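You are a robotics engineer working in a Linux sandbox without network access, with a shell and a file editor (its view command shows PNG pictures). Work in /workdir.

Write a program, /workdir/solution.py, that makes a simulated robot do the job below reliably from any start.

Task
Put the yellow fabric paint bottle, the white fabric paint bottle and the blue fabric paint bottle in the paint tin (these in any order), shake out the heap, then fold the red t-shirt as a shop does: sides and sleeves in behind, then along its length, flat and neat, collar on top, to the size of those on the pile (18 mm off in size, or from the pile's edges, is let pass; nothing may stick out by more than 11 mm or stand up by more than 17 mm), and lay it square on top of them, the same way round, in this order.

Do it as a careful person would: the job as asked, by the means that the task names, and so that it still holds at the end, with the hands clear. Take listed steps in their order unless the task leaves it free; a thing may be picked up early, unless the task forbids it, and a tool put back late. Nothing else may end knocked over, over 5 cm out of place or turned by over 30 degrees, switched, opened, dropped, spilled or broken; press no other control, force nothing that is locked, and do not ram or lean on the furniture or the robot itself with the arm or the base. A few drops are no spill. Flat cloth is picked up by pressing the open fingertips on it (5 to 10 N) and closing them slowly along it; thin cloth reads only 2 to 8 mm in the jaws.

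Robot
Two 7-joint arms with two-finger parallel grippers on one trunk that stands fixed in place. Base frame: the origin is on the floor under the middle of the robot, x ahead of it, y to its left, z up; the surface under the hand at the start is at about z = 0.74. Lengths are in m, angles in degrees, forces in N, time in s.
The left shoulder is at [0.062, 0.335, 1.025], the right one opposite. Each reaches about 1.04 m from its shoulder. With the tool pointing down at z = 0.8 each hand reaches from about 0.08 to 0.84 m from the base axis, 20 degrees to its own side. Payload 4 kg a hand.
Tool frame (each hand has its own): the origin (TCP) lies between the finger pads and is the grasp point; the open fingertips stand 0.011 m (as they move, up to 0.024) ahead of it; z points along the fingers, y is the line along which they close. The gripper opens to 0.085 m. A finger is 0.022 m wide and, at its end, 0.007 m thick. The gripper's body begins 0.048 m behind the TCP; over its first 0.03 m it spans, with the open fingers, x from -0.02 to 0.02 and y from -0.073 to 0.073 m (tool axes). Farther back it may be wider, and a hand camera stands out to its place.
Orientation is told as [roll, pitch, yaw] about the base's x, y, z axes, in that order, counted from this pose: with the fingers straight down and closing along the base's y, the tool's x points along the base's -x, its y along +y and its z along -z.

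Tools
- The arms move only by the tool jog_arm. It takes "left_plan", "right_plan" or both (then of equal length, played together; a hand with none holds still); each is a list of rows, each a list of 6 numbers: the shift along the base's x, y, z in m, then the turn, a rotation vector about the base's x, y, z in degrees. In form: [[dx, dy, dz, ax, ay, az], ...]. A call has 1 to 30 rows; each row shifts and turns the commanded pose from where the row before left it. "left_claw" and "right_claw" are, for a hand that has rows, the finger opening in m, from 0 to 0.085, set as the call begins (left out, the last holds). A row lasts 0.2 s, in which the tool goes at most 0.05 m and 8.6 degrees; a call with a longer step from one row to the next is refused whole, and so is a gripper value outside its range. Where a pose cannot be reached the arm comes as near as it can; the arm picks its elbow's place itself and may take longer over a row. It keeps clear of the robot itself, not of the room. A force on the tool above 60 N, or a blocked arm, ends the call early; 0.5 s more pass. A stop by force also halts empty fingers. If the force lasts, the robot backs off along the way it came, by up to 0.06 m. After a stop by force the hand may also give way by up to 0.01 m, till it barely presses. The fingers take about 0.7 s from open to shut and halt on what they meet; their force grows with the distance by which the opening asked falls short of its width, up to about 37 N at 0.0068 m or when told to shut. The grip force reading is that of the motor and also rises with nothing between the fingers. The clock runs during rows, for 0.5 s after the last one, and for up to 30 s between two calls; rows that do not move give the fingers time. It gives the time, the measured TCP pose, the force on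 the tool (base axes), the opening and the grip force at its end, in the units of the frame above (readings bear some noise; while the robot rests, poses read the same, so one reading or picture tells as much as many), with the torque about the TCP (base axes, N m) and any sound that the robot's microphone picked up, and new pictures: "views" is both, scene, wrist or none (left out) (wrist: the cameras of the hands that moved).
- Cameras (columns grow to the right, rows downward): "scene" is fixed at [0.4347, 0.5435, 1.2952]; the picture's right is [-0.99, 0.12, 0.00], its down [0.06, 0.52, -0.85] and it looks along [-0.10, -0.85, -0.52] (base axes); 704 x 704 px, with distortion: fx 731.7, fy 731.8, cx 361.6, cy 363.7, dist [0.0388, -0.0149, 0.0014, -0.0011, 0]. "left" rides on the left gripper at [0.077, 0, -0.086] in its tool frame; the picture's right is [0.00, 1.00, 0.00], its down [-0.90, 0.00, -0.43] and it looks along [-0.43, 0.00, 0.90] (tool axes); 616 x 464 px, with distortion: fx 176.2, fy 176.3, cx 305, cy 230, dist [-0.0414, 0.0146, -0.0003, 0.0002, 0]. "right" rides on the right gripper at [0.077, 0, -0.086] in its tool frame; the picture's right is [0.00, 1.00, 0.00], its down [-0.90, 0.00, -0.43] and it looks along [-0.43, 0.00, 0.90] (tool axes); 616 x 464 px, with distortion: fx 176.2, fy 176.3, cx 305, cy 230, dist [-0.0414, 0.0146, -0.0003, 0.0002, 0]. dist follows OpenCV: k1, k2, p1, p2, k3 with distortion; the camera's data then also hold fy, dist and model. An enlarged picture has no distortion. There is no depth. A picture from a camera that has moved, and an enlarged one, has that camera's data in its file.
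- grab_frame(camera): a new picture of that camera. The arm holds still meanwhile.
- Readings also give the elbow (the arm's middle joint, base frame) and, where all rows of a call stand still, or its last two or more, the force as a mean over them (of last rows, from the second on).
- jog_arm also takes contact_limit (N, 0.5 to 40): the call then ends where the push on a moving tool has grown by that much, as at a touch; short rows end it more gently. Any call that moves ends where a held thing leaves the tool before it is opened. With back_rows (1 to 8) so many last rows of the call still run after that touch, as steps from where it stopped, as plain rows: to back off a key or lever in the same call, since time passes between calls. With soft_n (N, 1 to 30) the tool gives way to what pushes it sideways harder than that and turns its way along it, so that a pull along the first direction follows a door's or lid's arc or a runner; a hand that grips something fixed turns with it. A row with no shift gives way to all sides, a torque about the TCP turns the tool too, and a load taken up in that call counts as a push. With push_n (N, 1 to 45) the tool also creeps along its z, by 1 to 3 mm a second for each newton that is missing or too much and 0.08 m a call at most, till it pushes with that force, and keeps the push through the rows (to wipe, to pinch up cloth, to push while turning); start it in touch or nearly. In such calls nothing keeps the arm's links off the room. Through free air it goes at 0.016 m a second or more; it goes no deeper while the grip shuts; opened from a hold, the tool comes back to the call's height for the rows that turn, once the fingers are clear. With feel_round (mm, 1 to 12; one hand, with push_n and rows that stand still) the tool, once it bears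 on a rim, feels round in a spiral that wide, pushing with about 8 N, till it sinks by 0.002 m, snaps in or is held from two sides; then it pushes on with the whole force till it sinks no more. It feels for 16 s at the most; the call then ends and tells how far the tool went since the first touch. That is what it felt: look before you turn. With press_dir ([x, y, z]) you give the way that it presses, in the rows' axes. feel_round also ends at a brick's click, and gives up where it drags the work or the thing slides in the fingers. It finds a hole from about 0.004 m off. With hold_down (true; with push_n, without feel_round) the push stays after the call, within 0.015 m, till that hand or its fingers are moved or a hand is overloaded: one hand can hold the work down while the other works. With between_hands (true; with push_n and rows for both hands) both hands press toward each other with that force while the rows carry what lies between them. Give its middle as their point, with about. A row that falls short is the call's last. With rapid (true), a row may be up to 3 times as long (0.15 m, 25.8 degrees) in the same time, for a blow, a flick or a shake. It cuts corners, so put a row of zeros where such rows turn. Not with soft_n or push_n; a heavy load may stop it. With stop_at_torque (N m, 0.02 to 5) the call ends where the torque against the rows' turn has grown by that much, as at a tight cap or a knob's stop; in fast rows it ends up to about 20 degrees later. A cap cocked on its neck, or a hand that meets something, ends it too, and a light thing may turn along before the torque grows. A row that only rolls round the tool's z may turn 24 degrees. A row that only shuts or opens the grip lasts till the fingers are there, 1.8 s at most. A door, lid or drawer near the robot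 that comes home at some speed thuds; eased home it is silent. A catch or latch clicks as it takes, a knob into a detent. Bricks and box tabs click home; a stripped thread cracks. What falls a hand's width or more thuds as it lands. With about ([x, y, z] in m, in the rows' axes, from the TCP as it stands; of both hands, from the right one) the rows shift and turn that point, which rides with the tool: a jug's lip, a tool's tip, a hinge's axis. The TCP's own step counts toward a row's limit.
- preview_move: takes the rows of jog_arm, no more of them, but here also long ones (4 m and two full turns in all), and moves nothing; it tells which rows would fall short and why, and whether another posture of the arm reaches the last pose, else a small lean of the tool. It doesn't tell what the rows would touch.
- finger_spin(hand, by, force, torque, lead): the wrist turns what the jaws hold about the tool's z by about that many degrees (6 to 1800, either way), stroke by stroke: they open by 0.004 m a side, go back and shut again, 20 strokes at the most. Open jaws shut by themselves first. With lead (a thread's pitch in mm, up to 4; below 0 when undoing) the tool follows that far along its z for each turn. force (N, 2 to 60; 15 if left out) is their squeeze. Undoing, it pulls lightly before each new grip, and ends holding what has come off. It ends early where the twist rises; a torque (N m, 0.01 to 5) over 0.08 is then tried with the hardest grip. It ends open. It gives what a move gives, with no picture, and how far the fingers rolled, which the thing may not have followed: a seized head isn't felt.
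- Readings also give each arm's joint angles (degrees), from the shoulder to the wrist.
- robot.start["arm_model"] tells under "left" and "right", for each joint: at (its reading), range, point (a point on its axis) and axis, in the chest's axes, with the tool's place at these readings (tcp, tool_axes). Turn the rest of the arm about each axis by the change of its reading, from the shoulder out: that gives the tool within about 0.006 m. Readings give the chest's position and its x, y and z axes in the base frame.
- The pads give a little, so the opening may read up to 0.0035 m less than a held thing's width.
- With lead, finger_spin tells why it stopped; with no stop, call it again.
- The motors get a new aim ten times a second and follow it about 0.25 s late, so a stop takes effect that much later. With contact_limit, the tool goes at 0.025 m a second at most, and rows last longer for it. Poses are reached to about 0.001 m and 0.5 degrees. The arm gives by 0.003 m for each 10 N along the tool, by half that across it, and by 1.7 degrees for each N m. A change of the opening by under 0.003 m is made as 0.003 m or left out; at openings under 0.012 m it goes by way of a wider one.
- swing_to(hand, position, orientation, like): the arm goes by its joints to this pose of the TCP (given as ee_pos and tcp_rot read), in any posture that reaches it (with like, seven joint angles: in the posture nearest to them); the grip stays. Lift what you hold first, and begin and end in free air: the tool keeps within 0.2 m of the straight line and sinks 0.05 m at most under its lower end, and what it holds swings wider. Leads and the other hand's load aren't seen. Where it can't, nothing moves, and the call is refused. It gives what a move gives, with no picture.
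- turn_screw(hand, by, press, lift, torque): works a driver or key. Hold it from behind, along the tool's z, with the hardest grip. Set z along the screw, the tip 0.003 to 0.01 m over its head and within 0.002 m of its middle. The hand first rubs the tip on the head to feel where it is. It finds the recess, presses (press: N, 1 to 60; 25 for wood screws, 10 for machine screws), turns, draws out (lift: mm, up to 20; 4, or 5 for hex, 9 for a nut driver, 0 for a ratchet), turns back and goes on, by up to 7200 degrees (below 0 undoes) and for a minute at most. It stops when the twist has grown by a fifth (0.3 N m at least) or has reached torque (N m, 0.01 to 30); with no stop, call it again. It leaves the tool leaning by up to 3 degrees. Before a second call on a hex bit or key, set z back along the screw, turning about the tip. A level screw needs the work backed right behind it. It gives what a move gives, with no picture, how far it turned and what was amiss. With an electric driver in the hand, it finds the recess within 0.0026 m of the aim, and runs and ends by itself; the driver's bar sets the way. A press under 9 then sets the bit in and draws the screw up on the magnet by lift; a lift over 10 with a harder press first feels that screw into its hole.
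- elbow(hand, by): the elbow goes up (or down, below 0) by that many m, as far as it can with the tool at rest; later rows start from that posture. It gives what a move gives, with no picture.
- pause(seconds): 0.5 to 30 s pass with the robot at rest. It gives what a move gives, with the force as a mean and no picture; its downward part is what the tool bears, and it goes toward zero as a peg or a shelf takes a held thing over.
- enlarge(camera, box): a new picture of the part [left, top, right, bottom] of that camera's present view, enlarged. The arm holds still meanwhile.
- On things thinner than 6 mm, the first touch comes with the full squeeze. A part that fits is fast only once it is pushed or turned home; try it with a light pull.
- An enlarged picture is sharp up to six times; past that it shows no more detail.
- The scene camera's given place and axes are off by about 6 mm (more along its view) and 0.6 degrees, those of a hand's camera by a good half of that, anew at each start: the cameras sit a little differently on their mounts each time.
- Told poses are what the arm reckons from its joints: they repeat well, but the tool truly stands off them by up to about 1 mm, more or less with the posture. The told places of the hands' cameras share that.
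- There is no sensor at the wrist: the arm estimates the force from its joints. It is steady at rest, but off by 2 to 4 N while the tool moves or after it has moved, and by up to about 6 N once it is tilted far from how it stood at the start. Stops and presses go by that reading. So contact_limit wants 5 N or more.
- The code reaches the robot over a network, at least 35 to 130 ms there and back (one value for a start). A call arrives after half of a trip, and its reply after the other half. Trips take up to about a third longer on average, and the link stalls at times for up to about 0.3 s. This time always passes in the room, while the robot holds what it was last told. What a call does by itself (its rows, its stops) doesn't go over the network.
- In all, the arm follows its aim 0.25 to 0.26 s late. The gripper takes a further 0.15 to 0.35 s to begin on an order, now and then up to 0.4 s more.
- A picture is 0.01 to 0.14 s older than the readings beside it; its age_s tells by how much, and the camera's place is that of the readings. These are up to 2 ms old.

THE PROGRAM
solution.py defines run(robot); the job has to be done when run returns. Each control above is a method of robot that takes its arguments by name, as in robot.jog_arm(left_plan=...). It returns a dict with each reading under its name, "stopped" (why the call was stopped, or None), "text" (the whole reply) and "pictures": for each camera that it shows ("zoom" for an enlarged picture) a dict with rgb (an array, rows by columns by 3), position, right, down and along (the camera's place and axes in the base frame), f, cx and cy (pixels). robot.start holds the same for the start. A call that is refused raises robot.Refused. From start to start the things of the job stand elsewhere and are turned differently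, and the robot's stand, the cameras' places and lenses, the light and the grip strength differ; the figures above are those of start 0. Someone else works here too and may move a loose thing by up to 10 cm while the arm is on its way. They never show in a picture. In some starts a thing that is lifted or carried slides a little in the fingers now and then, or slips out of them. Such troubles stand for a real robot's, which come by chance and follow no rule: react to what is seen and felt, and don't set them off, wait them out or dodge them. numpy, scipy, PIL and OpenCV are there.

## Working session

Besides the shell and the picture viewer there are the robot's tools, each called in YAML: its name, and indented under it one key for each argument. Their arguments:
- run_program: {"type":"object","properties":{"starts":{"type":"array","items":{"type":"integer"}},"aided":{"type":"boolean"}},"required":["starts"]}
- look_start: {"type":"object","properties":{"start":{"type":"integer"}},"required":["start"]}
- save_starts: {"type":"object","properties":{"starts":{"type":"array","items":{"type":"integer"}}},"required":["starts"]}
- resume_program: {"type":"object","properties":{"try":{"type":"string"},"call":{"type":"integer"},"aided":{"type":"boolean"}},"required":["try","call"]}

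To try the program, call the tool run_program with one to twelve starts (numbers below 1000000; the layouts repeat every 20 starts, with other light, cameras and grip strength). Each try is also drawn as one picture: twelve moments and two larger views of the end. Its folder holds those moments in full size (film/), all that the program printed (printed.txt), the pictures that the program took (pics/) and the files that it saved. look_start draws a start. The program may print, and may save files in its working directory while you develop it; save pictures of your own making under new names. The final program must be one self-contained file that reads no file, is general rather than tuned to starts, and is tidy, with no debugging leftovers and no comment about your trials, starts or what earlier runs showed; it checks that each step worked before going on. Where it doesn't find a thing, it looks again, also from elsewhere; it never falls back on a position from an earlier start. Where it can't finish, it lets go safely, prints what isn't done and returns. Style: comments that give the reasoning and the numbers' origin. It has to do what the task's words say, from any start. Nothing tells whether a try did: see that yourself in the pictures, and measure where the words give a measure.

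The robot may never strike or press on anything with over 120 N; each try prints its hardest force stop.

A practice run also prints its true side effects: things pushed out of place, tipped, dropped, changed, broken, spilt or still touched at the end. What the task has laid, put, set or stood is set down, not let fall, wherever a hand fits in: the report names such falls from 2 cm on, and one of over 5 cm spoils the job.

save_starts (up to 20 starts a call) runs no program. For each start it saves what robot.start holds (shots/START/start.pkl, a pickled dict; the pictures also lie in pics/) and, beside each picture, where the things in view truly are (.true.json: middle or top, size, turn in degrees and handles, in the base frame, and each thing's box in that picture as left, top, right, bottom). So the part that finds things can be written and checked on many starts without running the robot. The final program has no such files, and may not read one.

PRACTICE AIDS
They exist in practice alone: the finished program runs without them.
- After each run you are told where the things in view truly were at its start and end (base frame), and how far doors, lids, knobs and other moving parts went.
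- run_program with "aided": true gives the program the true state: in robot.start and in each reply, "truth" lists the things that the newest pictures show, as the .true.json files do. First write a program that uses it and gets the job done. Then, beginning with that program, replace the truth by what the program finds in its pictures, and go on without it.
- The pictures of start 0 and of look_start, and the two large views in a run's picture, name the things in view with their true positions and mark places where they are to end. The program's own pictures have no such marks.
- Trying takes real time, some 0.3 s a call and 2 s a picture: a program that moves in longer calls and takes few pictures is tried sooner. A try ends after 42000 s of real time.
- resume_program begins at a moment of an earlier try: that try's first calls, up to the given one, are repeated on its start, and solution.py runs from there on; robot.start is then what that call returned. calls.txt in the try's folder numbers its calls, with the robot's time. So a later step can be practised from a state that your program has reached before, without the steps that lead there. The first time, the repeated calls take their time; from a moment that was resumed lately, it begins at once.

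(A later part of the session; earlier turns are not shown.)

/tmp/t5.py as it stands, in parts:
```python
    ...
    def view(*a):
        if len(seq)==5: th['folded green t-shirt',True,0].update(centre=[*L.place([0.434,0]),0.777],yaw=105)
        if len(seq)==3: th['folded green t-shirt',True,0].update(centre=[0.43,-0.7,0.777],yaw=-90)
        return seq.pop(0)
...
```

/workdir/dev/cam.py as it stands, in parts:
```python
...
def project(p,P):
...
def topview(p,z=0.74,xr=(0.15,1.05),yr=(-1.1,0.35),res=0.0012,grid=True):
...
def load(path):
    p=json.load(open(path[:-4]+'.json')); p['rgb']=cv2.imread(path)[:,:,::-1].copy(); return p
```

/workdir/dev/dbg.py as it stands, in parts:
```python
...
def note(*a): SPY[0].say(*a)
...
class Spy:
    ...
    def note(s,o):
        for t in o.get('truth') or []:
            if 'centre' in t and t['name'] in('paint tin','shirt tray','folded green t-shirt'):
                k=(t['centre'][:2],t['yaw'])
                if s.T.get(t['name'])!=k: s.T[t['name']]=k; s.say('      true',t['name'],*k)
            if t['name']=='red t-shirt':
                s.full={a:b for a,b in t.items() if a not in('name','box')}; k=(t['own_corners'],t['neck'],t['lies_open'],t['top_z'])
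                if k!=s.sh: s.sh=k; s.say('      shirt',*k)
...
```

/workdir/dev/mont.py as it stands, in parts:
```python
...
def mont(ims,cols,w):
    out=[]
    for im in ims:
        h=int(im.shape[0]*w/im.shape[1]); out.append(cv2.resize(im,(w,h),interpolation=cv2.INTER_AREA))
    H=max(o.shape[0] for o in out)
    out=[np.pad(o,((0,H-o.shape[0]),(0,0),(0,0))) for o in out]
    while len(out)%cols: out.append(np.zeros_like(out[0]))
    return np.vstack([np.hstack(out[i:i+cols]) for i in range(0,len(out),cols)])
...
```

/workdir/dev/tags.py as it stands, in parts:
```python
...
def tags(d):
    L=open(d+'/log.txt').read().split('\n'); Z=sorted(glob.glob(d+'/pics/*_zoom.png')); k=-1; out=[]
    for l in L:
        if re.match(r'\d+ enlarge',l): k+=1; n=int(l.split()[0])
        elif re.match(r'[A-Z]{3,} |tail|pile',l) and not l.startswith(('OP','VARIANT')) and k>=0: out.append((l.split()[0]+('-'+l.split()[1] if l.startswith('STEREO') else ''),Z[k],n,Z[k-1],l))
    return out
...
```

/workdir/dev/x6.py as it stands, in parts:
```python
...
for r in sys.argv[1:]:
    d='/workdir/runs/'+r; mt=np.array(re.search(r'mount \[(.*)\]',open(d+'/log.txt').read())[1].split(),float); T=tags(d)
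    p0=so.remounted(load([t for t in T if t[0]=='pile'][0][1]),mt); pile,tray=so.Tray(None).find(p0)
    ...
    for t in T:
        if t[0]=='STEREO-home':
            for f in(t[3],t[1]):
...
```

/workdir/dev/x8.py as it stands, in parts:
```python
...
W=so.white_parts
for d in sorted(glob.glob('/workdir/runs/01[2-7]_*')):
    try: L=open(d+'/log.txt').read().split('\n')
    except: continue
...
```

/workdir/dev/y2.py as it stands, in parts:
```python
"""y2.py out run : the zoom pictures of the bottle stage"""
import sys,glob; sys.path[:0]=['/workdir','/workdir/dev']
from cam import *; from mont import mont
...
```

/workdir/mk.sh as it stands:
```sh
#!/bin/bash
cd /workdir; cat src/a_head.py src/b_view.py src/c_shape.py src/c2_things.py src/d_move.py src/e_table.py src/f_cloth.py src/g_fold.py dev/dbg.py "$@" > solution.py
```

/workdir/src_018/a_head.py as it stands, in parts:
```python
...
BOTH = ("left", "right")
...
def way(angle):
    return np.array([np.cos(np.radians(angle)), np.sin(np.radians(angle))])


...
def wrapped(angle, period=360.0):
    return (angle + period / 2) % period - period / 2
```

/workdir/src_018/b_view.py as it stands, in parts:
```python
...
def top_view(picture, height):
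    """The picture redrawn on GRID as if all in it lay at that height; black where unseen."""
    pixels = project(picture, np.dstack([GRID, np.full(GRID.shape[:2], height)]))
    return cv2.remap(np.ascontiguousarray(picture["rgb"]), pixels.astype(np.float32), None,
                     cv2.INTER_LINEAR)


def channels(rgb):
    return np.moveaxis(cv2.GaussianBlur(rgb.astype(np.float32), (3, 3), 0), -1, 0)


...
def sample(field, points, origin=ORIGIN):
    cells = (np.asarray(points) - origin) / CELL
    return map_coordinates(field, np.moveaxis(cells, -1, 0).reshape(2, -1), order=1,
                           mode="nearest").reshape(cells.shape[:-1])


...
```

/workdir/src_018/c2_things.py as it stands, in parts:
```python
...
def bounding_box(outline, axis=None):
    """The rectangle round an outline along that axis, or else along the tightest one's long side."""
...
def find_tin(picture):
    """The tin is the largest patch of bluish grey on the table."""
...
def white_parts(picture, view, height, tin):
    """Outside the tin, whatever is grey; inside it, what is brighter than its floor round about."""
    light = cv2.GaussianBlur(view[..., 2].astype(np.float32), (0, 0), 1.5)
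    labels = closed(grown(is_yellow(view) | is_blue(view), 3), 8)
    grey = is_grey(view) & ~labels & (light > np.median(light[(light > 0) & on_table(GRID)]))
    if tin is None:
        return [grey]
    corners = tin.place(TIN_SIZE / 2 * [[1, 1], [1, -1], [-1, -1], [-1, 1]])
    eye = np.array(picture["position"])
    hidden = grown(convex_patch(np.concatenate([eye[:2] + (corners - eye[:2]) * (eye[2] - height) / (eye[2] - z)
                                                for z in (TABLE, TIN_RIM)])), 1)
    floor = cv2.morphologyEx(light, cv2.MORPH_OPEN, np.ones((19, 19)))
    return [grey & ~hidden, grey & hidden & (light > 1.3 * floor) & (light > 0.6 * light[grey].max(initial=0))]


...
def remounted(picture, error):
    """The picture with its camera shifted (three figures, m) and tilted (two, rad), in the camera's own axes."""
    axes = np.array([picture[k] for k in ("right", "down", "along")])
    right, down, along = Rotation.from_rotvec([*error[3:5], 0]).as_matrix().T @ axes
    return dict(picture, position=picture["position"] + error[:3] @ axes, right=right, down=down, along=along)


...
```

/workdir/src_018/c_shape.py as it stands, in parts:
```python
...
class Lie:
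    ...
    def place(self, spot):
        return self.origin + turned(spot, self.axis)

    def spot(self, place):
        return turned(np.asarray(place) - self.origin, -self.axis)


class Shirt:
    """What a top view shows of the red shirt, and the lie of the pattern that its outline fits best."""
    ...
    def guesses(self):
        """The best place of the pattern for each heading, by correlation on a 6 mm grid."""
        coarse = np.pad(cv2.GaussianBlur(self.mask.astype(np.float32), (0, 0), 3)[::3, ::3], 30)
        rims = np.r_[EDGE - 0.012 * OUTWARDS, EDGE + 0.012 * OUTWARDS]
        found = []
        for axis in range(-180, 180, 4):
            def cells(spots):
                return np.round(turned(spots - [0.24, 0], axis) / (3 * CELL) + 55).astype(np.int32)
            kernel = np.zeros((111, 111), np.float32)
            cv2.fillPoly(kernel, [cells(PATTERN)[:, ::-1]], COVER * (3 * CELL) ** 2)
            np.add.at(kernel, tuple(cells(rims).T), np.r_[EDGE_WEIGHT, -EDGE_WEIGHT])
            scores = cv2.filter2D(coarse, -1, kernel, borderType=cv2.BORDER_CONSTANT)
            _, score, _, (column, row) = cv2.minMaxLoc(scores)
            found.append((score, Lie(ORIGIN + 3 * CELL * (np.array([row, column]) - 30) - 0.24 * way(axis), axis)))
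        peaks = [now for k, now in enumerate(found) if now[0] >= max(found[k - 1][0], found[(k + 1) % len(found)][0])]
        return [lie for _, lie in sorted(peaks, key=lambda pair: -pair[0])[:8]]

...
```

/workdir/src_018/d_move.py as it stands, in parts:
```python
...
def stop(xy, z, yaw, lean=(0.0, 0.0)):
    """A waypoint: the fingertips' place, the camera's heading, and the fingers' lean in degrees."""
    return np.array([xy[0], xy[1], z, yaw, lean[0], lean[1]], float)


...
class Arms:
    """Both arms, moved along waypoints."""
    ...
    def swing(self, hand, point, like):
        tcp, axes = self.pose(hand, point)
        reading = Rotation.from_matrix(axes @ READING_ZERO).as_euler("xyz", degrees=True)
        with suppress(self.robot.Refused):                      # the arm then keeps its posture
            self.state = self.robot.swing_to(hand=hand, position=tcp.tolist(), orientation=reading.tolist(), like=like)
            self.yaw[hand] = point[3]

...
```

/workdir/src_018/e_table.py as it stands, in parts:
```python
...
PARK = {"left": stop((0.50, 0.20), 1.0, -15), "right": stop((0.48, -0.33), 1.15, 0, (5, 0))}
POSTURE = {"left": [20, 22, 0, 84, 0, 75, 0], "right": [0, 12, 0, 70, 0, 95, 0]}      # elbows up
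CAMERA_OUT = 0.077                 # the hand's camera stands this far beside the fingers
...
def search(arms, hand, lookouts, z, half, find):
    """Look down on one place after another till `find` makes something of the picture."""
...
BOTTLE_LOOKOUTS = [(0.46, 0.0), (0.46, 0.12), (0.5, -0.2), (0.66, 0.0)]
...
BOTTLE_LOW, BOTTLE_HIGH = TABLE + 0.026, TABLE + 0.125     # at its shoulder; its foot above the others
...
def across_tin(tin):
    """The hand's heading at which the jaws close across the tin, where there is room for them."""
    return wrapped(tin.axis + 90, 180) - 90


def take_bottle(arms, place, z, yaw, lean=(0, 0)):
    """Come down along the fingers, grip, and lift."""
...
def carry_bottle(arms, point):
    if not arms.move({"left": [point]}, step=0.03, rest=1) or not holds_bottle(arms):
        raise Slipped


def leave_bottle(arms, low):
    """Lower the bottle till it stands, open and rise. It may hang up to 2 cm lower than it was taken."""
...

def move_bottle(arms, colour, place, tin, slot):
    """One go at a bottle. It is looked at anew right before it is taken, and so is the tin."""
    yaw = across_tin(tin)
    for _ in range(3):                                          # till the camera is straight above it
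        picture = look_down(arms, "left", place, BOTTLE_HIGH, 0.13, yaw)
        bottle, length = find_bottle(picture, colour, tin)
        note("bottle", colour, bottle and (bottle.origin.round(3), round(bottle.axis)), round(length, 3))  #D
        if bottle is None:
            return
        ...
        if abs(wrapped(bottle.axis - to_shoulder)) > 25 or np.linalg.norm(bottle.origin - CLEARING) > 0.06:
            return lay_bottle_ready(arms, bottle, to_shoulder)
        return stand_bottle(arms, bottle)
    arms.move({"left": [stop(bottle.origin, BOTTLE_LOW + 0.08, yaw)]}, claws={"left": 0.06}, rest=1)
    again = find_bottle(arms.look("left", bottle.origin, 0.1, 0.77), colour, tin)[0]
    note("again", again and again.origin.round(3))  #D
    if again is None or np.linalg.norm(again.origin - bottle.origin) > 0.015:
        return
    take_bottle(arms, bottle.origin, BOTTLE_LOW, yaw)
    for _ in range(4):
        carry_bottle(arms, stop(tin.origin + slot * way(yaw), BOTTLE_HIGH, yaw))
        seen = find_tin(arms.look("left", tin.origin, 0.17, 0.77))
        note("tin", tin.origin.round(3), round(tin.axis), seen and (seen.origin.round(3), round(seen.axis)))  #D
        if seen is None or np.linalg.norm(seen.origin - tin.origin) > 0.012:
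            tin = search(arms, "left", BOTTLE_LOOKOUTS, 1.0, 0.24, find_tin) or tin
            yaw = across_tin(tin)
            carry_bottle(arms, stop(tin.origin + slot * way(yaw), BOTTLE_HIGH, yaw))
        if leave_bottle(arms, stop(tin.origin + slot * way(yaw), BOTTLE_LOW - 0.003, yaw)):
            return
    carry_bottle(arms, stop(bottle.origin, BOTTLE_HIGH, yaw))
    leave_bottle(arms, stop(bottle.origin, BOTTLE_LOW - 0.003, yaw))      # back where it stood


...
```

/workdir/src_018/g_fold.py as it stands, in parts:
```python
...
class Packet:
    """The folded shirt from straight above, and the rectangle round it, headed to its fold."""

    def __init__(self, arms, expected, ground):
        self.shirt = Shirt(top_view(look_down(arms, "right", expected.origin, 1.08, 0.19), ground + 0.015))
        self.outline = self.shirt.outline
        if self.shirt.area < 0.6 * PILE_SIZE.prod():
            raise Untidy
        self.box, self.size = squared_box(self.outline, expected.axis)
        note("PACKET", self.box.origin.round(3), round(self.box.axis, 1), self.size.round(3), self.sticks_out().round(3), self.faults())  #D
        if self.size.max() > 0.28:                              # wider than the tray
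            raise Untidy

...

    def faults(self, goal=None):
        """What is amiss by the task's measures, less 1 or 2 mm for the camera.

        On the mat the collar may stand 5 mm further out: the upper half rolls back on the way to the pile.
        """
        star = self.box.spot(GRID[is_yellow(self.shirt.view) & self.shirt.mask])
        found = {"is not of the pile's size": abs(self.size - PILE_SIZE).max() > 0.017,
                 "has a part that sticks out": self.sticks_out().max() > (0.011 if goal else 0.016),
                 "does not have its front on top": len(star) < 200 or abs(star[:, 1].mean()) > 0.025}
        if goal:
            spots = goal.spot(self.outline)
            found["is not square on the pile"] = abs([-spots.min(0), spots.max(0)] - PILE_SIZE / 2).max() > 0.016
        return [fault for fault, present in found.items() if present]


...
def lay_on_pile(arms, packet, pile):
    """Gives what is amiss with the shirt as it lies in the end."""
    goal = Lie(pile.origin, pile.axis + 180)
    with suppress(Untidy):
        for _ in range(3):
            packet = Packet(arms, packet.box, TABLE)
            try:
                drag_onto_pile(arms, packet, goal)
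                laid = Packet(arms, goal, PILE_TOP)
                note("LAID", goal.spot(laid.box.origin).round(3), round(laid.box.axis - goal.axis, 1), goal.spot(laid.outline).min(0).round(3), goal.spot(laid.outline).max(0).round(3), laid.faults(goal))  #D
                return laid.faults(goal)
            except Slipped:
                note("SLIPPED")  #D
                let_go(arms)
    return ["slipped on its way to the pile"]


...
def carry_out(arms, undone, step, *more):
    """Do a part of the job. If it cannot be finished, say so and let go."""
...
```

View /workdir/v/a.jpg

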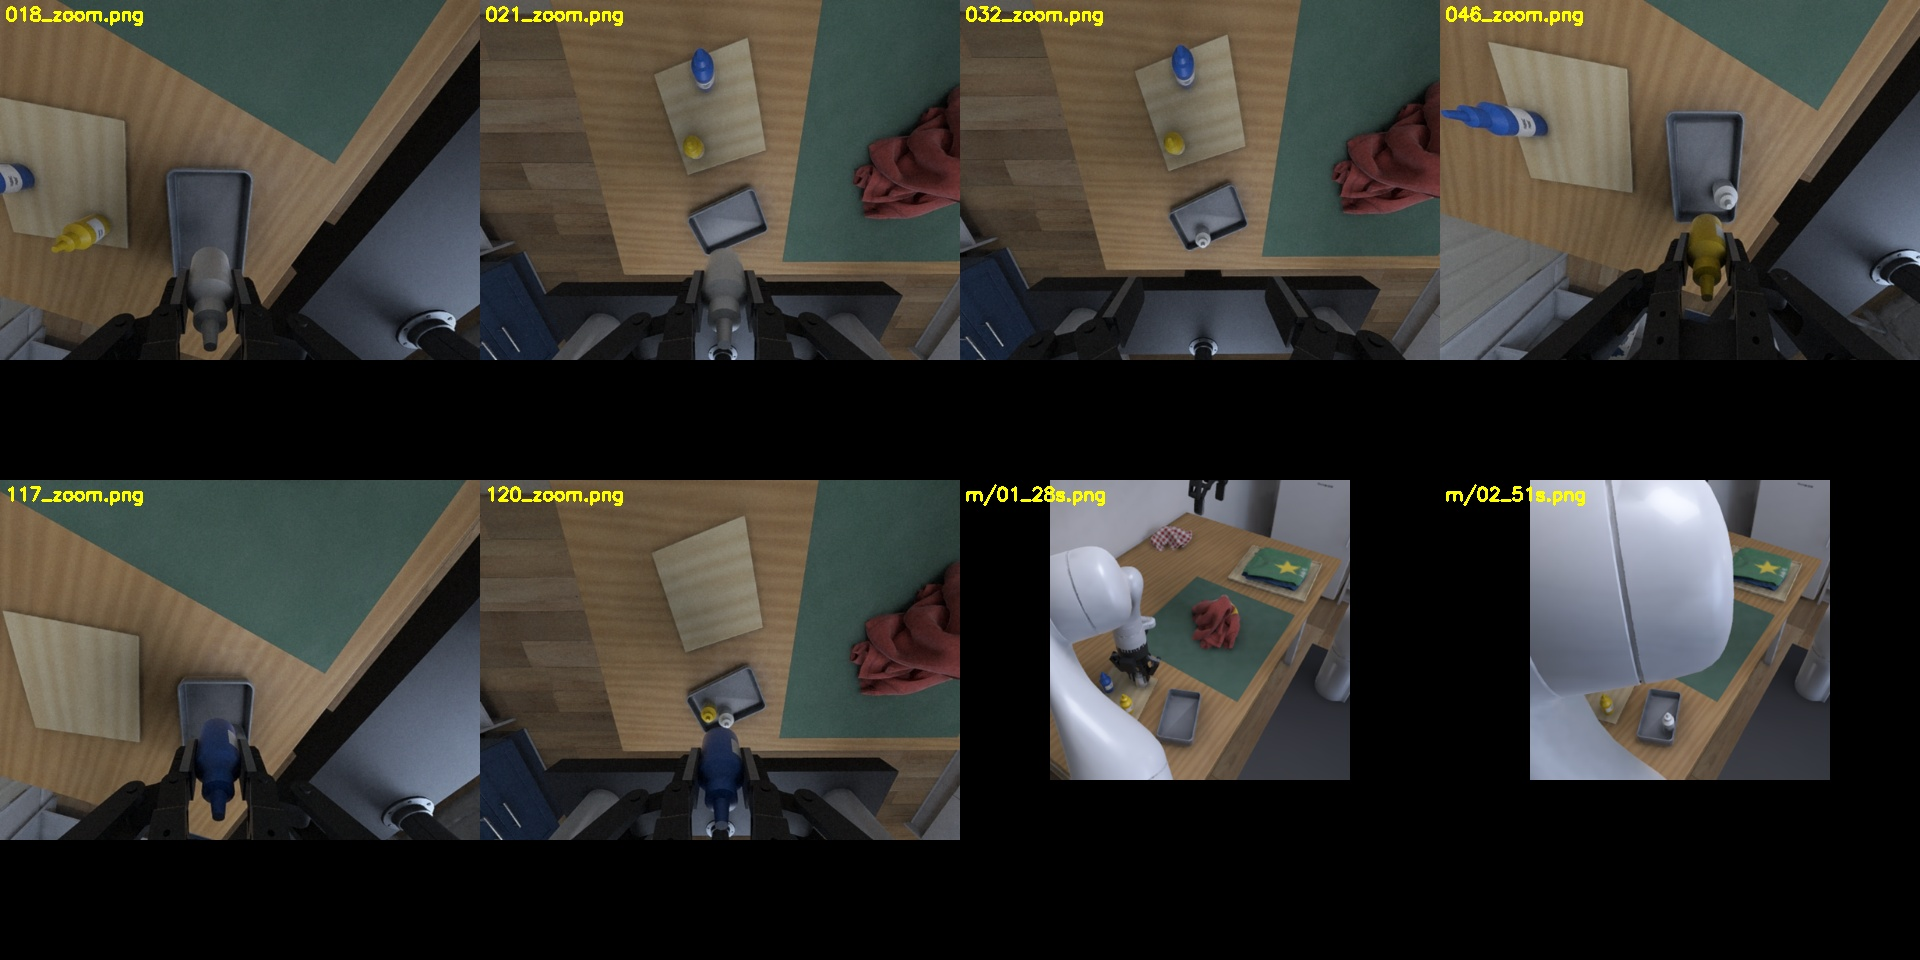

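```bash
cd /workdir; cat > dev/y4.py <<'EOF'
import sys,glob,re; sys.path[:0]=['/workdir','/workdir/dev']
from cam import *; import solution as so
for r in sys.argv[1:]:
    out=[]; ref=None
    for f in sorted(glob.glob('/workdir/runs/'+r+'/pics/*_zoom.png')):
        p=load(f)
        if p['position'][2]>1.15: break
        t=so.find_tin(p); ref=ref or t
        if p['position'][2]>1.05 or np.linalg.norm(np.array(p['position'][:2])-ref.origin)<0.13 and p['position'][0]<0.46:
            c=ref.spot(p['position'][:2])
            out.append('%s%s:'%(f[-12:-9],'L' if p['position'][2]>1.05 else '@%d'%(1000*abs(c[0])))+('-' if t is None else '%d/%d'%(1000*np.linalg.norm(t.origin-ref.origin),so.wrapped(t.axis-ref.axis,180))))
    print(r,*out)
EOF
python3 dev/y4.py $(cd runs; ls -d 01[78]_*)
cat > dev/y5.py <<'EOF'
import sys,re,glob; sys.path[:0]=['/workdir','/workdir/dev']
from cam import *; from mont import mont; from tags import tags; import solution as so
def blur(a,s): return cv2.GaussianBlur(a,(0,0),s)
def relief(pictures,box,size,ground,win):
    places=box.place(np.stack(np.meshgrid(*(np.arange(-s/2,s/2,0.001) for s in size),indexing='ij'),-1)); H=ground+np.arange(0,0.06,0.001)
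    def weave(p,z):
        px=so.project(p,np.dstack([places,np.full(places.shape[:2],z)]))
        red=cv2.remap(p['rgb'][...,0].astype(np.float32),px.astype(np.float32),None,cv2.INTER_CUBIC); fine=blur(red,.7)-blur(red,4)
        return fine/np.sqrt(blur(fine**2,4)+.5),red
    C=np.array([blur(weave(pictures[0],z)[0]*weave(pictures[1],z)[0],win) for z in H])
    return H[C.argmax(0)],C.max(0),weave(pictures[0],ground+.02)[1],places
ims=[]
for d in sorted(glob.glob('/workdir/runs/01[2-7]_*')):
    try: mt=np.array(re.search(r'mount \[(.*)\]',open(d+'/log.txt').read())[1].split(),float)
    except: continue
    for t in tags(d):
        if t[0] in('STEREO-packet','STEREO-laid') or t[0]=='STEREO-home' and '017' in d:
            g=0.74 if 'packet' in t[0] else 0.787; P=[so.remounted(load(f),mt) for f in(t[3],t[1])]
            s=so.Shirt(so.top_view(P[0],g+0.015))
            if s.area<0.03: continue
            box,size=so.bounding_box(s.outline)
            if size.max()>0.3: continue
            Z,C,red,pl=relief(P,box,size,g,6); inner=so.sample(s.field,pl)<-0.012; ok=inner&(C>0.5)
            tz=re.search(r"top_z': ([\d.]+)",t[4]); h=(Z-g)*1000
            print(d[-11:],t[0][7:],'sure %.2f'%(ok.sum()/inner.sum()),'all',np.percentile(h[inner],[50,99,99.8]).round(),'sure',np.percentile(h[ok],[50,99,99.8]).round() if ok.any() else None,'true top',tz and round((float(tz[1])-g)*1000))
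            c=cv2.applyColorMap(np.clip(h*255/50,0,255).astype(np.uint8),cv2.COLORMAP_TURBO); c[~ok]=red[~ok,None].clip(0,255); c=cv2.resize(c,(240,240)); cv2.putText(c,d[-2:]+t[0][6:],(5,15),0,0.5,(255,255,255),1); ims.append(c)
cv2.imwrite('/workdir/v/a.jpg',mont(ims,8,240))
EOF
time python3 dev/y5.py
```

```text
017_start83 006L:0/0 018@77:- 021L:0/0 031L:0/0 033L:0/0 045@36:4/0 054L:0/0 057L:0/0 069@116:- 072L:0/0 082L:0/0
017_start89 006L:0/0 019@76:- 021L:0/0 032L:0/0 034L:0/0 047@37:4/0 056L:0/0 058L:0/0 071@117:- 073L:0/0 083L:0/0
017_start92 006L:0/0 019@77:43/5 021L:0/0 032L:0/0 034L:0/0 046@35:9/0 055L:1/0 057L:1/0 069@116:11/2 072L:1/0 082L:2/0
017_start94 006L:0/0 019@77:- 021L:0/0 031L:0/0 034L:1/0 046@38:7/0 055L:0/0 057L:1/0 069@117:- 072L:1/0 082L:2/0
017_start97 006L:0/0 018@77:- 021L:0/0 031L:0/0 033L:0/0 045@37:9/0 054L:0/0 056L:0/0 068@116:- 071L:0/0 081L:0/0
017_start98 006L:0/0 018@77:- 021L:0/0 031L:0/0 033L:0/0 045@37:4/0 054L:0/0 056L:0/0 068@118:- 071L:0/0 081L:0/0
018_start100 006L:0/0 018@77:- 021L:0/0 031L:0/0 033L:0/0 045@36:4/0 054L:0/0 056L:0/0 068@116:- 071L:0/0 081L:0/0
018_start102 006L:0/0 018@77:- 021L:1/1 031L:0/0 033L:0/0 045@36:3/0 054L:0/0 056L:0/0 068@117:- 071L:0/0 081L:0/0
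018_start105 006L:0/0 020L:0/0 032@75:- 035L:0/1 045L:0/0 047L:0/0 059@36:8/0 068L:1/0 070L:1/0 082@115:- 085L:1/0 095L:1/0
018_start107 006L:0/0 020L:0/0 032@77:- 035L:0/0 045L:0/0 047L:0/0 059@36:1/0 068L:0/0 070L:0/0 082@117:- 085L:0/0 095L:0/0
018_start111 006L:0/0 018@76:- 021L:34/88 032L:1/0 034L:0/0 046@36:1/0 052@36:2/0 058@36:2/0 064@36:3/0 078L:3/1 089@37:3/0 095@36:3/0 103L:3/1 106L:3/1 117@117:- 120L:3/1 129L:3/1
018_start116 006L:0/0 019@77:- 021L:0/0 032L:0/0 034L:0/0 039@92:- 046@37:- 049L:0/0 059L:0/0 061L:0/0 073@117:- 076L:0/0 086L:0/0
013_start22 packet sure 0.97 all [ 8. 19. 21.] sure [ 9. 19. 21.] true top 38
013_start22 laid sure 0.89 all [ 3. 11. 14.] sure [ 4. 11. 12.] true top 32
013_start26 packet sure 0.97 all [23. 35. 36.] sure [23. 35. 35.] true top 37
013_start26 laid sure 0.97 all [15. 27. 30.] sure [15. 27. 29.] true top 34
013_start31 packet sure 0.95 all [24. 43. 59.] sure [23. 43. 59.] true top 44
013_start31 laid sure 0.92 all [23. 38. 59.] sure [23. 37. 59.] true top 39
014_start49 packet sure 0.96 all [30. 43. 59.] sure [30. 42. 59.] true top 40
014_start49 laid sure 0.94 all [28. 36. 36.] sure [28. 36. 36.] true top 31
014_start53 packet sure 0.97 all [25. 41. 42.] sure [25. 41. 42.] true top 44
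014_start53 laid sure 0.97 all [18. 28. 28.] sure [18. 28. 28.] true top 34
015_start60 packet sure 0.95 all [27. 50. 57.] sure [27. 50. 57.] true top 53
015_start60 laid sure 0.98 all [21. 33. 35.] sure [21. 33. 34.] true top 39
015_start64 packet sure 0.95 all [28. 45. 59.] sure [29. 44. 48.] true top 43
015_start64 laid sure 0.95 all [11. 21. 24.] sure [11. 20. 23.] true top 34
015_start67 packet sure 0.94 all [29. 38. 39.] sure [29. 38. 39.] true top 35
015_start67 laid sure 0.95 all [24. 35. 38.] sure [24. 35. 36.] true top 35
015_start71 packet sure 0.90 all [23. 44. 45.] sure [23. 44. 44.] true top 47
015_start71 laid sure 0.80 all [27. 42. 59.] sure [26. 42. 45.] true top 38
017_start83 home sure 0.94 all [25. 33. 47.] sure [25. 33. 47.] true top None
017_start89 home sure 0.95 all [30. 42. 51.] sure [29. 42. 52.] true top None
017_start92 home sure 0.96 all [26. 35. 57.] sure [26. 34. 49.] true top None
017_start94 home sure 0.96 all [22. 31. 59.] sure [22. 31. 59.] true top None
017_start97 home sure 0.89 all [26. 35. 49.] sure [26. 34. 36.] true top None
real	0m12.897s
user	0m12.470s
sys	0m0.603s
```

View /workdir/v/a.jpg

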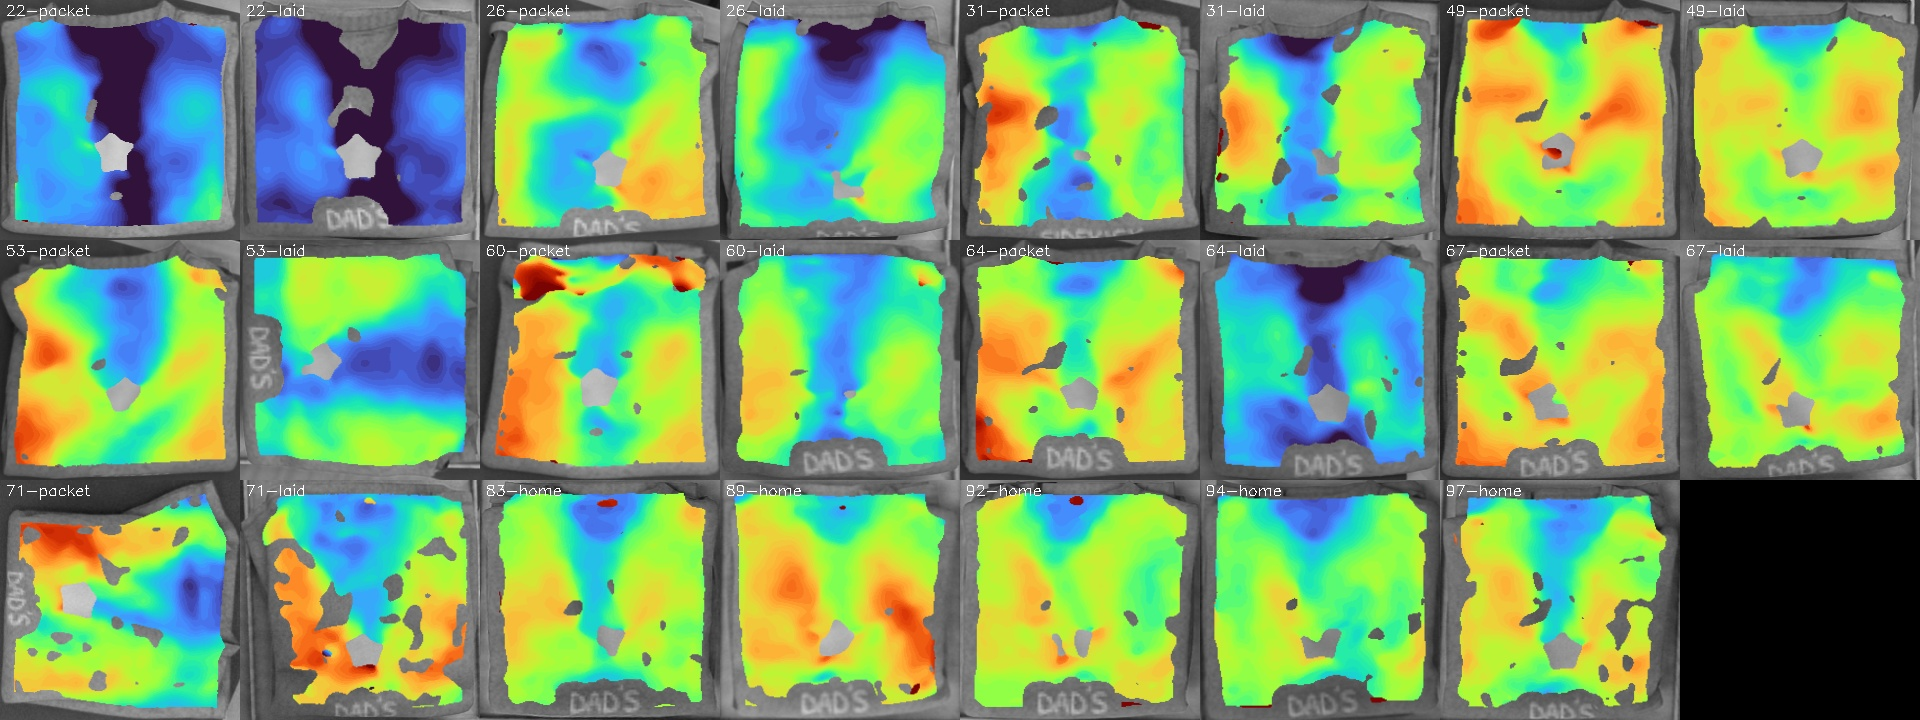

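```bash
cd /workdir; python3 - <<'EOF'
def sub(f,a,b):
    p='src/'+f; s=open(p).read(); assert s.count(a)==1,(f,a,s.count(a)); open(p,'w').write(s.replace(a,b))
s=open('src/e_table.py').read(); a=s.index('    take_bottle(arms, bottle.origin, BOTTLE_LOW, yaw)\n'); b=s.index('    carry_bottle(arms, stop(bottle.origin, BOTTLE_HIGH, yaw))')
open('src/e_table.py','w').write(s[:a]+'''    take_bottle(arms, bottle.origin, BOTTLE_LOW, yaw)
    for room in (1, 1.1, 1.2):                                  # further out if a bottle in the tin is in the way
        tin = tin_below(arms, tin)
        if tin is None:
            break
        low = stop(tin.origin + room * slot * way(across_tin(tin)), BOTTLE_LOW - 0.003, across_tin(tin))
        carry_bottle(arms, stop(low, BOTTLE_HIGH, low[3]))
        if leave_bottle(arms, low):
            return
'''+s[b:])
sub('e_table.py','''def move_bottle(arms, colour, place, tin, slot):''','''def tin_below(arms, tin):
    """The tin seen from straight above with a bottle in the hand; it counts once two looks agree.

    The bottle is held 9 cm aside, where it hides none of the tin. Its image begins 4 degrees
    above the camera's axis; it is cut off there, since a white one would pass for a part of the tin.
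    """
    for _ in range(4):
        yaw = across_tin(tin)
        carry_bottle(arms, stop(tin.origin - 0.09 * way(yaw), BOTTLE_HIGH, yaw))
        picture = arms.look("left", tin.origin, 0.17, 0.77)
        seen = find_tin(dict(picture, rgb=picture["rgb"][:int(picture["cy"] - 0.07 * picture["f"])]))
        note("tin", tin.origin.round(3), round(tin.axis), seen and (seen.origin.round(3), round(seen.axis)))  #D
        if seen and np.linalg.norm(seen.origin - tin.origin) < 0.012 and abs(wrapped(seen.axis - tin.axis, 180)) < 10:
            return seen
        tin = seen or search(arms, "left", BOTTLE_LOOKOUTS, 1.0, 0.24, find_tin) or tin
    return None


def move_bottle(arms, colour, place, tin, slot):''')
sub('b_view.py','''def channels(rgb):''','''def blurred(image, sigma):
    return cv2.GaussianBlur(image.astype(np.float32), (0, 0), sigma)


def relief(pictures, places, heights):
    """For places 1 mm apart: the height at which the weave looks most alike in two pictures, and how alike (to 1)."""
    def weave(picture, height):
        pixels = project(picture, np.dstack([places, np.full(places.shape[:2], height)]))
        red = cv2.remap(picture["rgb"][..., 0].astype(np.float32), pixels.astype(np.float32), None, cv2.INTER_CUBIC)
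        fine = blurred(red, 0.7) - blurred(red, 4)
        return fine / np.sqrt(blurred(fine ** 2, 4) + 0.5)
    likeness = np.array([blurred(weave(pictures[0], z) * weave(pictures[1], z), 6) for z in heights])
    return heights[likeness.argmax(0)], likeness.max(0)


def channels(rgb):''')
sub('c_shape.py','cv2.GaussianBlur(self.mask.astype(np.float32), (0, 0), 3)[::3, ::3]','blurred(self.mask, 3)[::3, ::3]')
sub('c2_things.py','cv2.GaussianBlur(view[..., 2].astype(np.float32), (0, 0), 1.5)','blurred(view[..., 2], 1.5)')
sub('g_fold.py','''    def __init__(self, arms, expected, ground):
''','''    def __init__(self, arms, expected, ground):
        self.arms, self.ground = arms, ground
''')
sub('g_fold.py','''    def faults(self, goal=None):''','''    def stands_up(self):
        """How far its highest hundredth stands above its middle height, from two pictures 8 cm apart."""
        pictures = []
        for aside in (-0.04, 0.04):
            self.arms.move({"right": [stop(self.box.origin + [-CAMERA_OUT, aside], 1.08, 0)]}, rest=2)
            pictures.append(self.arms.look("right", self.box.origin, 0.19, 0.77))
        spots = np.meshgrid(*(np.arange(-side / 2, side / 2, 0.001) for side in self.size), indexing="ij")
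        places = self.box.place(np.stack(spots, -1))
        heights, likeness = relief(pictures, places, self.ground + np.arange(-0.02, 0.07, 0.001))
        inside = sample(self.shirt.field, places) < -0.012      # at the edge, the two see different things
        sure = inside & (likeness > 0.5)
        return np.ptp(np.percentile(heights[sure], [50, 99])) if sure.sum() > inside.sum() / 2 else 0.0

    def faults(self, goal=None):''')
sub('g_fold.py','''        On the mat the collar may stand 5 mm further out: the upper half rolls back on the way to the pile.
''','''        On the way to the pile the upper half rolls back and is drawn flat. So on the mat its collar
        may stand 5 mm further out, and its height does not count yet.
''')
sub('g_fold.py','''PILE_SIZE / 2).max() > 0.016
''','''PILE_SIZE / 2).max() > 0.016
            found["has a part that stands up"] = self.stands_up() > 0.017
''')
sub('g_fold.py','round(laid.box.axis - goal.axis, 1), goal.spot(laid.outline).min(0).round(3), goal.spot(laid.outline).max(0).round(3), laid.faults(goal))  #D','round(laid.box.axis - goal.axis, 1))  #D')
EOF
cat > dev/w11.py <<'EOF'
def bottles_only(robot):
    arms=Arms(robot)
    for hand in BOTH: arms.swing(hand,PARK[hand],POSTURE[hand])
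    carry_out(arms,"bottles",bottles_into_tin); carry_out(arms,"again",bottles_into_tin)
VARIANTS={s:dict(job=bottles_only,views=0) for s in range(200)}
EOF
./mk.sh dev/w11.py; cat > dev/y6.py <<'EOF'
import sys,re,glob,time; sys.path[:0]=['/workdir','/workdir/dev']
from cam import *; from tags import tags; import solution as so
class A:
    def __init__(s,P): s.P=list(P)
    def move(s,*a,**k): pass
    def look(s,*a): return s.P.pop(0)
for d in sorted(glob.glob('/workdir/runs/01[2-7]_*')):
    try: mt=np.array(re.search(r'mount \[(.*)\]',open(d+'/log.txt').read())[1].split(),float)
    except: continue
    for t in tags(d):
        if t[0] in('STEREO-laid',) or t[0]=='STEREO-home' and '017' in d:
            P=[so.remounted(load(f),mt) for f in(t[3],t[1])]; k=so.Packet.__new__(so.Packet); k.arms=A(P); k.ground=so.PILE_TOP
            k.shirt=so.Shirt(so.top_view(P[0],0.802))
            if k.shirt.area<0.03: continue
            k.box,k.size=so.bounding_box(k.shirt.outline)
            if k.size.max()<0.3: t0=time.time(); print(d[-11:],round(k.stands_up(),4),'%.1fs'%(time.time()-t0))
EOF
python3 dev/y6.py
```

```text
013_start22 0.008 0.7s
013_start26 0.012 0.7s
013_start31 0.015 0.7s
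014_start49 0.008 0.7s
014_start53 0.01 0.9s
015_start60 0.012 0.6s
015_start64 0.009 0.6s
015_start67 0.011 0.9s
015_start71 0.016 0.9s
017_start83 0.008 0.7s
017_start89 0.013 0.7s
017_start92 0.009 1.0s
017_start94 0.01 0.8s
017_start97 0.008 0.7s
```

run_program:
  starts: [111,105,116,92,107,71]
  aided: true

```text
start 111: the program ran to its end; ended at 105 s after 70 calls; force stops 0; side effects: none; picture: runs/019_start111/film.png
truly, at the start (base frame, m): fabric paint bottle middle [0.491, 0.046, 0.784], turned -74.0 degrees; paint tin top [0.36, -0.011, 0.744], turned -66.0 degrees; fabric paint bottle middle [0.52, -0.039, 0.784], turned -74.0 degrees; fabric paint bottle middle [0.585, 0.026, 0.784], turned -74.0 degrees; red t-shirt middle [0.466, -0.36, 0.775], its own corners (two of the hem, then the upper outer ends) [[0.547, -0.365, 0.742], [0.471, -0.383, 0.741], [0.449, -0.262, 0.741], [0.527, -0.433, 0.743]], the middle of its top edge [0.375, -0.307, 0.741], 17% lying open; mixing board middle [0.541, 0.014, 0.742], turned -74.0 degrees; paint tin middle [0.36, -0.011, 0.757], turned -66.0 degrees
truly, at the end (base frame, m): fabric paint bottle middle [0.342, 0.025, 0.783], turned -74.0 degrees; paint tin top [0.36, -0.011, 0.744], turned -66.0 degrees; fabric paint bottle middle [0.358, -0.011, 0.783], turned -74.0 degrees; fabric paint bottle middle [0.375, -0.047, 0.783], turned -74.0 degrees; red t-shirt middle [0.466, -0.36, 0.775], its own corners (two of the hem, then the upper outer ends) [[0.547, -0.365, 0.742], [0.471, -0.383, 0.741], [0.449, -0.262, 0.741], [0.527, -0.433, 0.743]], the middle of its top edge [0.375, -0.307, 0.741], 17% lying open; mixing board middle [0.541, 0.014, 0.742], turned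 -74.0 degrees; paint tin middle [0.36, -0.011, 0.757], turned -66.0 degrees

start 105: the program ran to its end; ended at 111 s after 70 calls; force stops 0; side effects: none; picture: runs/019_start105/film.png
truly, at the start (base frame, m): fabric paint bottle middle [0.493, 0.029, 0.784], turned -87.0 degrees; paint tin top [0.344, 0.018, 0.744], turned -112.0 degrees; fabric paint bottle middle [0.503, -0.06, 0.784], turned -87.0 degrees; fabric paint bottle middle [0.581, -0.011, 0.784], turned -87.0 degrees; red t-shirt middle [0.485, -0.362, 0.777], its own corners (two of the hem, then the upper outer ends) [[0.497, -0.43, 0.742], [0.468, -0.385, 0.742], [0.475, -0.252, 0.741], [0.548, -0.376, 0.745]], the middle of its top edge [0.492, -0.328, 0.798], 16% lying open; mixing board middle [0.536, -0.013, 0.742], turned -87.0 degrees; paint tin middle [0.344, 0.018, 0.757], turned -112.0 degrees
truly, at the end (base frame, m): fabric paint bottle middle [0.357, 0.056, 0.783], turned -86.0 degrees; paint tin top [0.344, 0.018, 0.744], turned -112.0 degrees; fabric paint bottle middle [0.343, 0.019, 0.783], turned -86.0 degrees; fabric paint bottle middle [0.328, -0.017, 0.783], turned -86.0 degrees; red t-shirt middle [0.485, -0.362, 0.777], its own corners (two of the hem, then the upper outer ends) [[0.497, -0.43, 0.742], [0.468, -0.385, 0.742], [0.475, -0.252, 0.741], [0.548, -0.376, 0.745]], the middle of its top edge [0.492, -0.328, 0.798], 16% lying open; mixing board middle [0.536, -0.013, 0.742], turned -87.0 degrees; paint tin middle [0.344, 0.018, 0.757], turned -112.0 degrees

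start 116: the program ran to its end; ended at 114 s after 70 calls; force stops 0; side effects: none; picture: runs/019_start116/film.png
truly, at the start (base frame, m): fabric paint bottle middle [0.491, 0.06, 0.784], turned -77.0 degrees; paint tin top [0.346, -0.051, 0.744], turned -118.0 degrees; fabric paint bottle middle [0.516, -0.026, 0.784], turned -77.0 degrees; fabric paint bottle middle [0.584, 0.035, 0.784], turned -77.0 degrees; red t-shirt middle [0.466, -0.36, 0.775], its own corners (two of the hem, then the upper outer ends) [[0.547, -0.364, 0.742], [0.471, -0.383, 0.741], [0.45, -0.262, 0.741], [0.527, -0.433, 0.743]], the middle of its top edge [0.375, -0.307, 0.741], 17% lying open; folded green t-shirt middle [0.404, -0.723, 0.777], turned -90.0 degrees; mixing board middle [0.54, 0.025, 0.742], turned -77.0 degrees; folded blue t-shirt middle [0.41, -0.721, 0.756], turned -91.0 degrees; paint tin middle [0.346, -0.051, 0.757], turned -118.0 degrees; shirt tray middle [0.408, -0.722, 0.747], turned -90.0 degrees
truly, at the end (base frame, m): fabric paint bottle middle [0.364, -0.015, 0.783], turned -76.0 degrees; paint tin top [0.346, -0.051, 0.744], turned -118.0 degrees; fabric paint bottle middle [0.345, -0.051, 0.783], turned -76.0 degrees; fabric paint bottle middle [0.326, -0.085, 0.783], turned -76.0 degrees; red t-shirt middle [0.466, -0.36, 0.775], its own corners (two of the hem, then the upper outer ends) [[0.547, -0.364, 0.742], [0.471, -0.383, 0.741], [0.45, -0.262, 0.741], [0.527, -0.433, 0.743]], the middle of its top edge [0.375, -0.307, 0.741], 17% lying open; mixing board middle [0.54, 0.025, 0.742], turned -77.0 degrees; paint tin middle [0.346, -0.051, 0.757], turned -118.0 degrees

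start 92: the program ran to its end; ended at 117 s after 70 calls; force stops 0; side effects: none; picture: runs/019_start92/film.png
truly, at the start (base frame, m): fabric paint bottle middle [0.496, 0.047, 0.784], turned -90.0 degrees; paint tin top [0.351, 0.07, 0.744], turned -107.0 degrees; fabric paint bottle middle [0.5, -0.043, 0.784], turned -90.0 degrees; fabric paint bottle middle [0.58, 0.002, 0.784], turned -90.0 degrees; red t-shirt middle [0.465, -0.338, 0.777], its own corners (two of the hem, then the upper outer ends) [[0.453, -0.27, 0.742], [0.483, -0.314, 0.742], [0.475, -0.447, 0.741], [0.402, -0.324, 0.745]], the middle of its top edge [0.458, -0.372, 0.798], 16% lying open; paint tin middle [0.351, 0.07, 0.757], turned -107.0 degrees; mixing board middle [0.535, 0.002, 0.742], turned -90.0 degrees
truly, at the end (base frame, m): fabric paint bottle middle [0.361, 0.109, 0.783], turned -93.0 degrees; paint tin top [0.351, 0.07, 0.744], turned -107.0 degrees; fabric paint bottle middle [0.349, 0.07, 0.783], turned -90.0 degrees; fabric paint bottle middle [0.339, 0.032, 0.783], turned -91.0 degrees; red t-shirt middle [0.465, -0.338, 0.777], its own corners (two of the hem, then the upper outer ends) [[0.453, -0.27, 0.742], [0.483, -0.314, 0.742], [0.475, -0.447, 0.741], [0.402, -0.324, 0.745]], the middle of its top edge [0.458, -0.372, 0.798], 16% lying open; paint tin middle [0.351, 0.07, 0.757], turned -107.0 degrees; mixing board middle [0.535, 0.002, 0.742], turned -90.0 degrees

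start 107: the program ran to its end; ended at 105 s after 70 calls; force stops 0; side effects: none; picture: runs/019_start107/film.png
truly, at the start (base frame, m): fabric paint bottle middle [0.496, 0.028, 0.784], turned -84.0 degrees; paint tin top [0.37, -0.046, 0.744], turned -76.0 degrees; fabric paint bottle middle [0.51, -0.061, 0.784], turned -84.0 degrees; fabric paint bottle middle [0.585, -0.008, 0.784], turned -84.0 degrees; red t-shirt middle [0.484, -0.34, 0.775], its own corners (two of the hem, then the upper outer ends) [[0.404, -0.335, 0.742], [0.479, -0.317, 0.741], [0.501, -0.438, 0.741], [0.423, -0.267, 0.743]], the middle of its top edge [0.575, -0.393, 0.741], 17% lying open; mixing board middle [0.54, -0.013, 0.742], turned -84.0 degrees; folded green t-shirt middle [0.437, -0.669, 0.777], turned -96.0 degrees; folded blue t-shirt middle [0.443, -0.673, 0.756], turned -97.0 degrees; shirt tray middle [0.441, -0.67, 0.747], turned -96.0 degrees; paint tin middle [0.37, -0.046, 0.757], turned -76.0 degrees
truly, at the end (base frame, m): fabric paint bottle middle [0.36, -0.009, 0.783], turned -84.0 degrees; paint tin top [0.371, -0.046, 0.744], turned -76.0 degrees; fabric paint bottle middle [0.37, -0.048, 0.783], turned -84.0 degrees; fabric paint bottle middle [0.38, -0.085, 0.783], turned -84.0 degrees; red t-shirt middle [0.484, -0.34, 0.775], its own corners (two of the hem, then the upper outer ends) [[0.404, -0.335, 0.742], [0.479, -0.317, 0.741], [0.501, -0.438, 0.741], [0.423, -0.267, 0.743]], the middle of its top edge [0.575, -0.393, 0.741], 17% lying open; mixing board middle [0.54, -0.013, 0.742], turned -84.0 degrees; paint tin middle [0.371, -0.046, 0.757], turned -76.0 degrees

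start 71: the program ran to its end; ended at 106 s after 70 calls; force stops 0; side effects: none; picture: runs/019_start71/film.png
truly, at the start (base frame, m): fabric paint bottle middle [0.491, 0.046, 0.784], turned -74.0 degrees; paint tin top [0.36, -0.011, 0.744], turned -66.0 degrees; fabric paint bottle middle [0.52, -0.039, 0.784], turned -74.0 degrees; fabric paint bottle middle [0.585, 0.026, 0.784], turned -74.0 degrees; red t-shirt middle [0.466, -0.36, 0.775], its own corners (two of the hem, then the upper outer ends) [[0.547, -0.365, 0.742], [0.471, -0.383, 0.741], [0.449, -0.262, 0.741], [0.527, -0.433, 0.743]], the middle of its top edge [0.375, -0.307, 0.741], 17% lying open; paint tin middle [0.36, -0.011, 0.757], turned -66.0 degrees; mixing board middle [0.541, 0.014, 0.742], turned -74.0 degrees
truly, at the end (base frame, m): fabric paint bottle middle [0.344, 0.026, 0.783], turned -75.0 degrees; paint tin top [0.36, -0.011, 0.744], turned -66.0 degrees; fabric paint bottle middle [0.36, -0.01, 0.783], turned -75.0 degrees; fabric paint bottle middle [0.377, -0.048, 0.783], turned -75.0 degrees; red t-shirt middle [0.466, -0.36, 0.775], its own corners (two of the hem, then the upper outer ends) [[0.547, -0.365, 0.742], [0.471, -0.383, 0.741], [0.449, -0.262, 0.741], [0.527, -0.433, 0.743]], the middle of its top edge [0.375, -0.307, 0.741], 17% lying open; mixing board middle [0.541, 0.014, 0.742], turned -74.0 degrees; paint tin middle [0.36, -0.011, 0.757], turned -66.0 degrees
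```

```bash
cd /workdir; grep -h "^tin" runs/019_*/log.txt | cut -c1-90; tail -1 runs/019_start111/log.txt | cut -c1-100; python3 - <<'EOF'
import sys,glob; sys.path[:0]=['/workdir','/workdir/dev']
from cam import *; from mont import mont
ims=[]
for r,a in(('105',0),('107',0),('116',5)):
    for f in sorted(glob.glob('/workdir/runs/018_start'+r+'/pics/*_zoom.png'))[a:a+6]:
        im=topview(load(f),0.77,(0.25,0.69),(-0.22,0.22),0.44/300,False); cv2.putText(im,r+' '+f[-12:-9],(5,20),0,0.6,(0,255,255),2); ims.append(im)
cv2.imwrite('v/b.jpg',mont(ims,6,300),[1,88])
EOF
for r in 105 107; do sed -n 4,20p runs/018_start$r/calls.txt | tr '\n' ';'; echo; done
```

```text
tin [0.349 0.015] 68 (([0.341, 0.016]), 68)
tin [0.349 0.014] 68 (([0.341, 0.016]), 68)
tin [0.349 0.015] 68 (([0.341, 0.016]), 68)
tin [ 0.37  -0.047] 105 (([ 0.369, -0.046]), 105)
tin [ 0.37  -0.048] 105 (([ 0.369, -0.046]), 105)
tin [ 0.37  -0.048] 104 (([ 0.369, -0.046]), 105)
tin [ 0.359 -0.011] 114 (([ 0.358, -0.008]), 115)
tin [ 0.359 -0.01 ] 115 (([ 0.358, -0.008]), 115)
tin [ 0.359 -0.011] 114 (([ 0.358, -0.008]), 115)
tin [ 0.344 -0.052] 62 (([ 0.346, -0.049]), 62)
tin [ 0.343 -0.052] 62 (([ 0.345, -0.049]), 62)
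tin [ 0.343 -0.052] 62 (([ 0.346, -0.049]), 62)
tin [ 0.363 -0.011] 114 (([ 0.361, -0.01 ]), 114)
tin [ 0.363 -0.011] 114 (([ 0.361, -0.01 ]), 114)
tin [ 0.363 -0.011] 114 (([ 0.36, -0.01]), 114)
tin [0.358 0.067] 73 (([0.348, 0.064]), 73)
tin [0.358 0.067] 73 (([0.348, 0.064]), 73)
tin [0.358 0.067] 73 (([0.348, 0.064]), 73)
70 jog_a t=105.2 real=375 {'left_claw': 0.085, 'right_claw': 0.085}  | l [0.5, 0.201, 1.024] F[0.0, 
4 17.5 s enlarge;5 21.2 s jog_arm;6 21.3 s enlarge;7 22.5 s jog_arm;8 22.6 s enlarge;9 23.4 s jog_arm;10 27.2 s jog_arm;11 28.8 s jog_arm;12 30.0 s jog_arm;13 31.4 s jog_arm;14 35.0 s jog_arm;15 35.1 s enlarge;16 38.8 s jog_arm;17 38.8 s enlarge;18 40.0 s jog_arm;19 40.1 s enlarge;20 41.0 s jog_arm;
4 17.2 s enlarge;5 19.9 s jog_arm;6 20.0 s enlarge;7 21.2 s jog_arm;8 21.3 s enlarge;9 22.1 s jog_arm;10 25.9 s jog_arm;11 27.1 s jog_arm;12 28.4 s jog_arm;13 29.8 s jog_arm;14 32.3 s jog_arm;15 32.4 s enlarge;16 35.2 s jog_arm;17 35.2 s enlarge;18 36.6 s jog_arm;19 36.6 s enlarge;20 37.4 s jog_arm;
```

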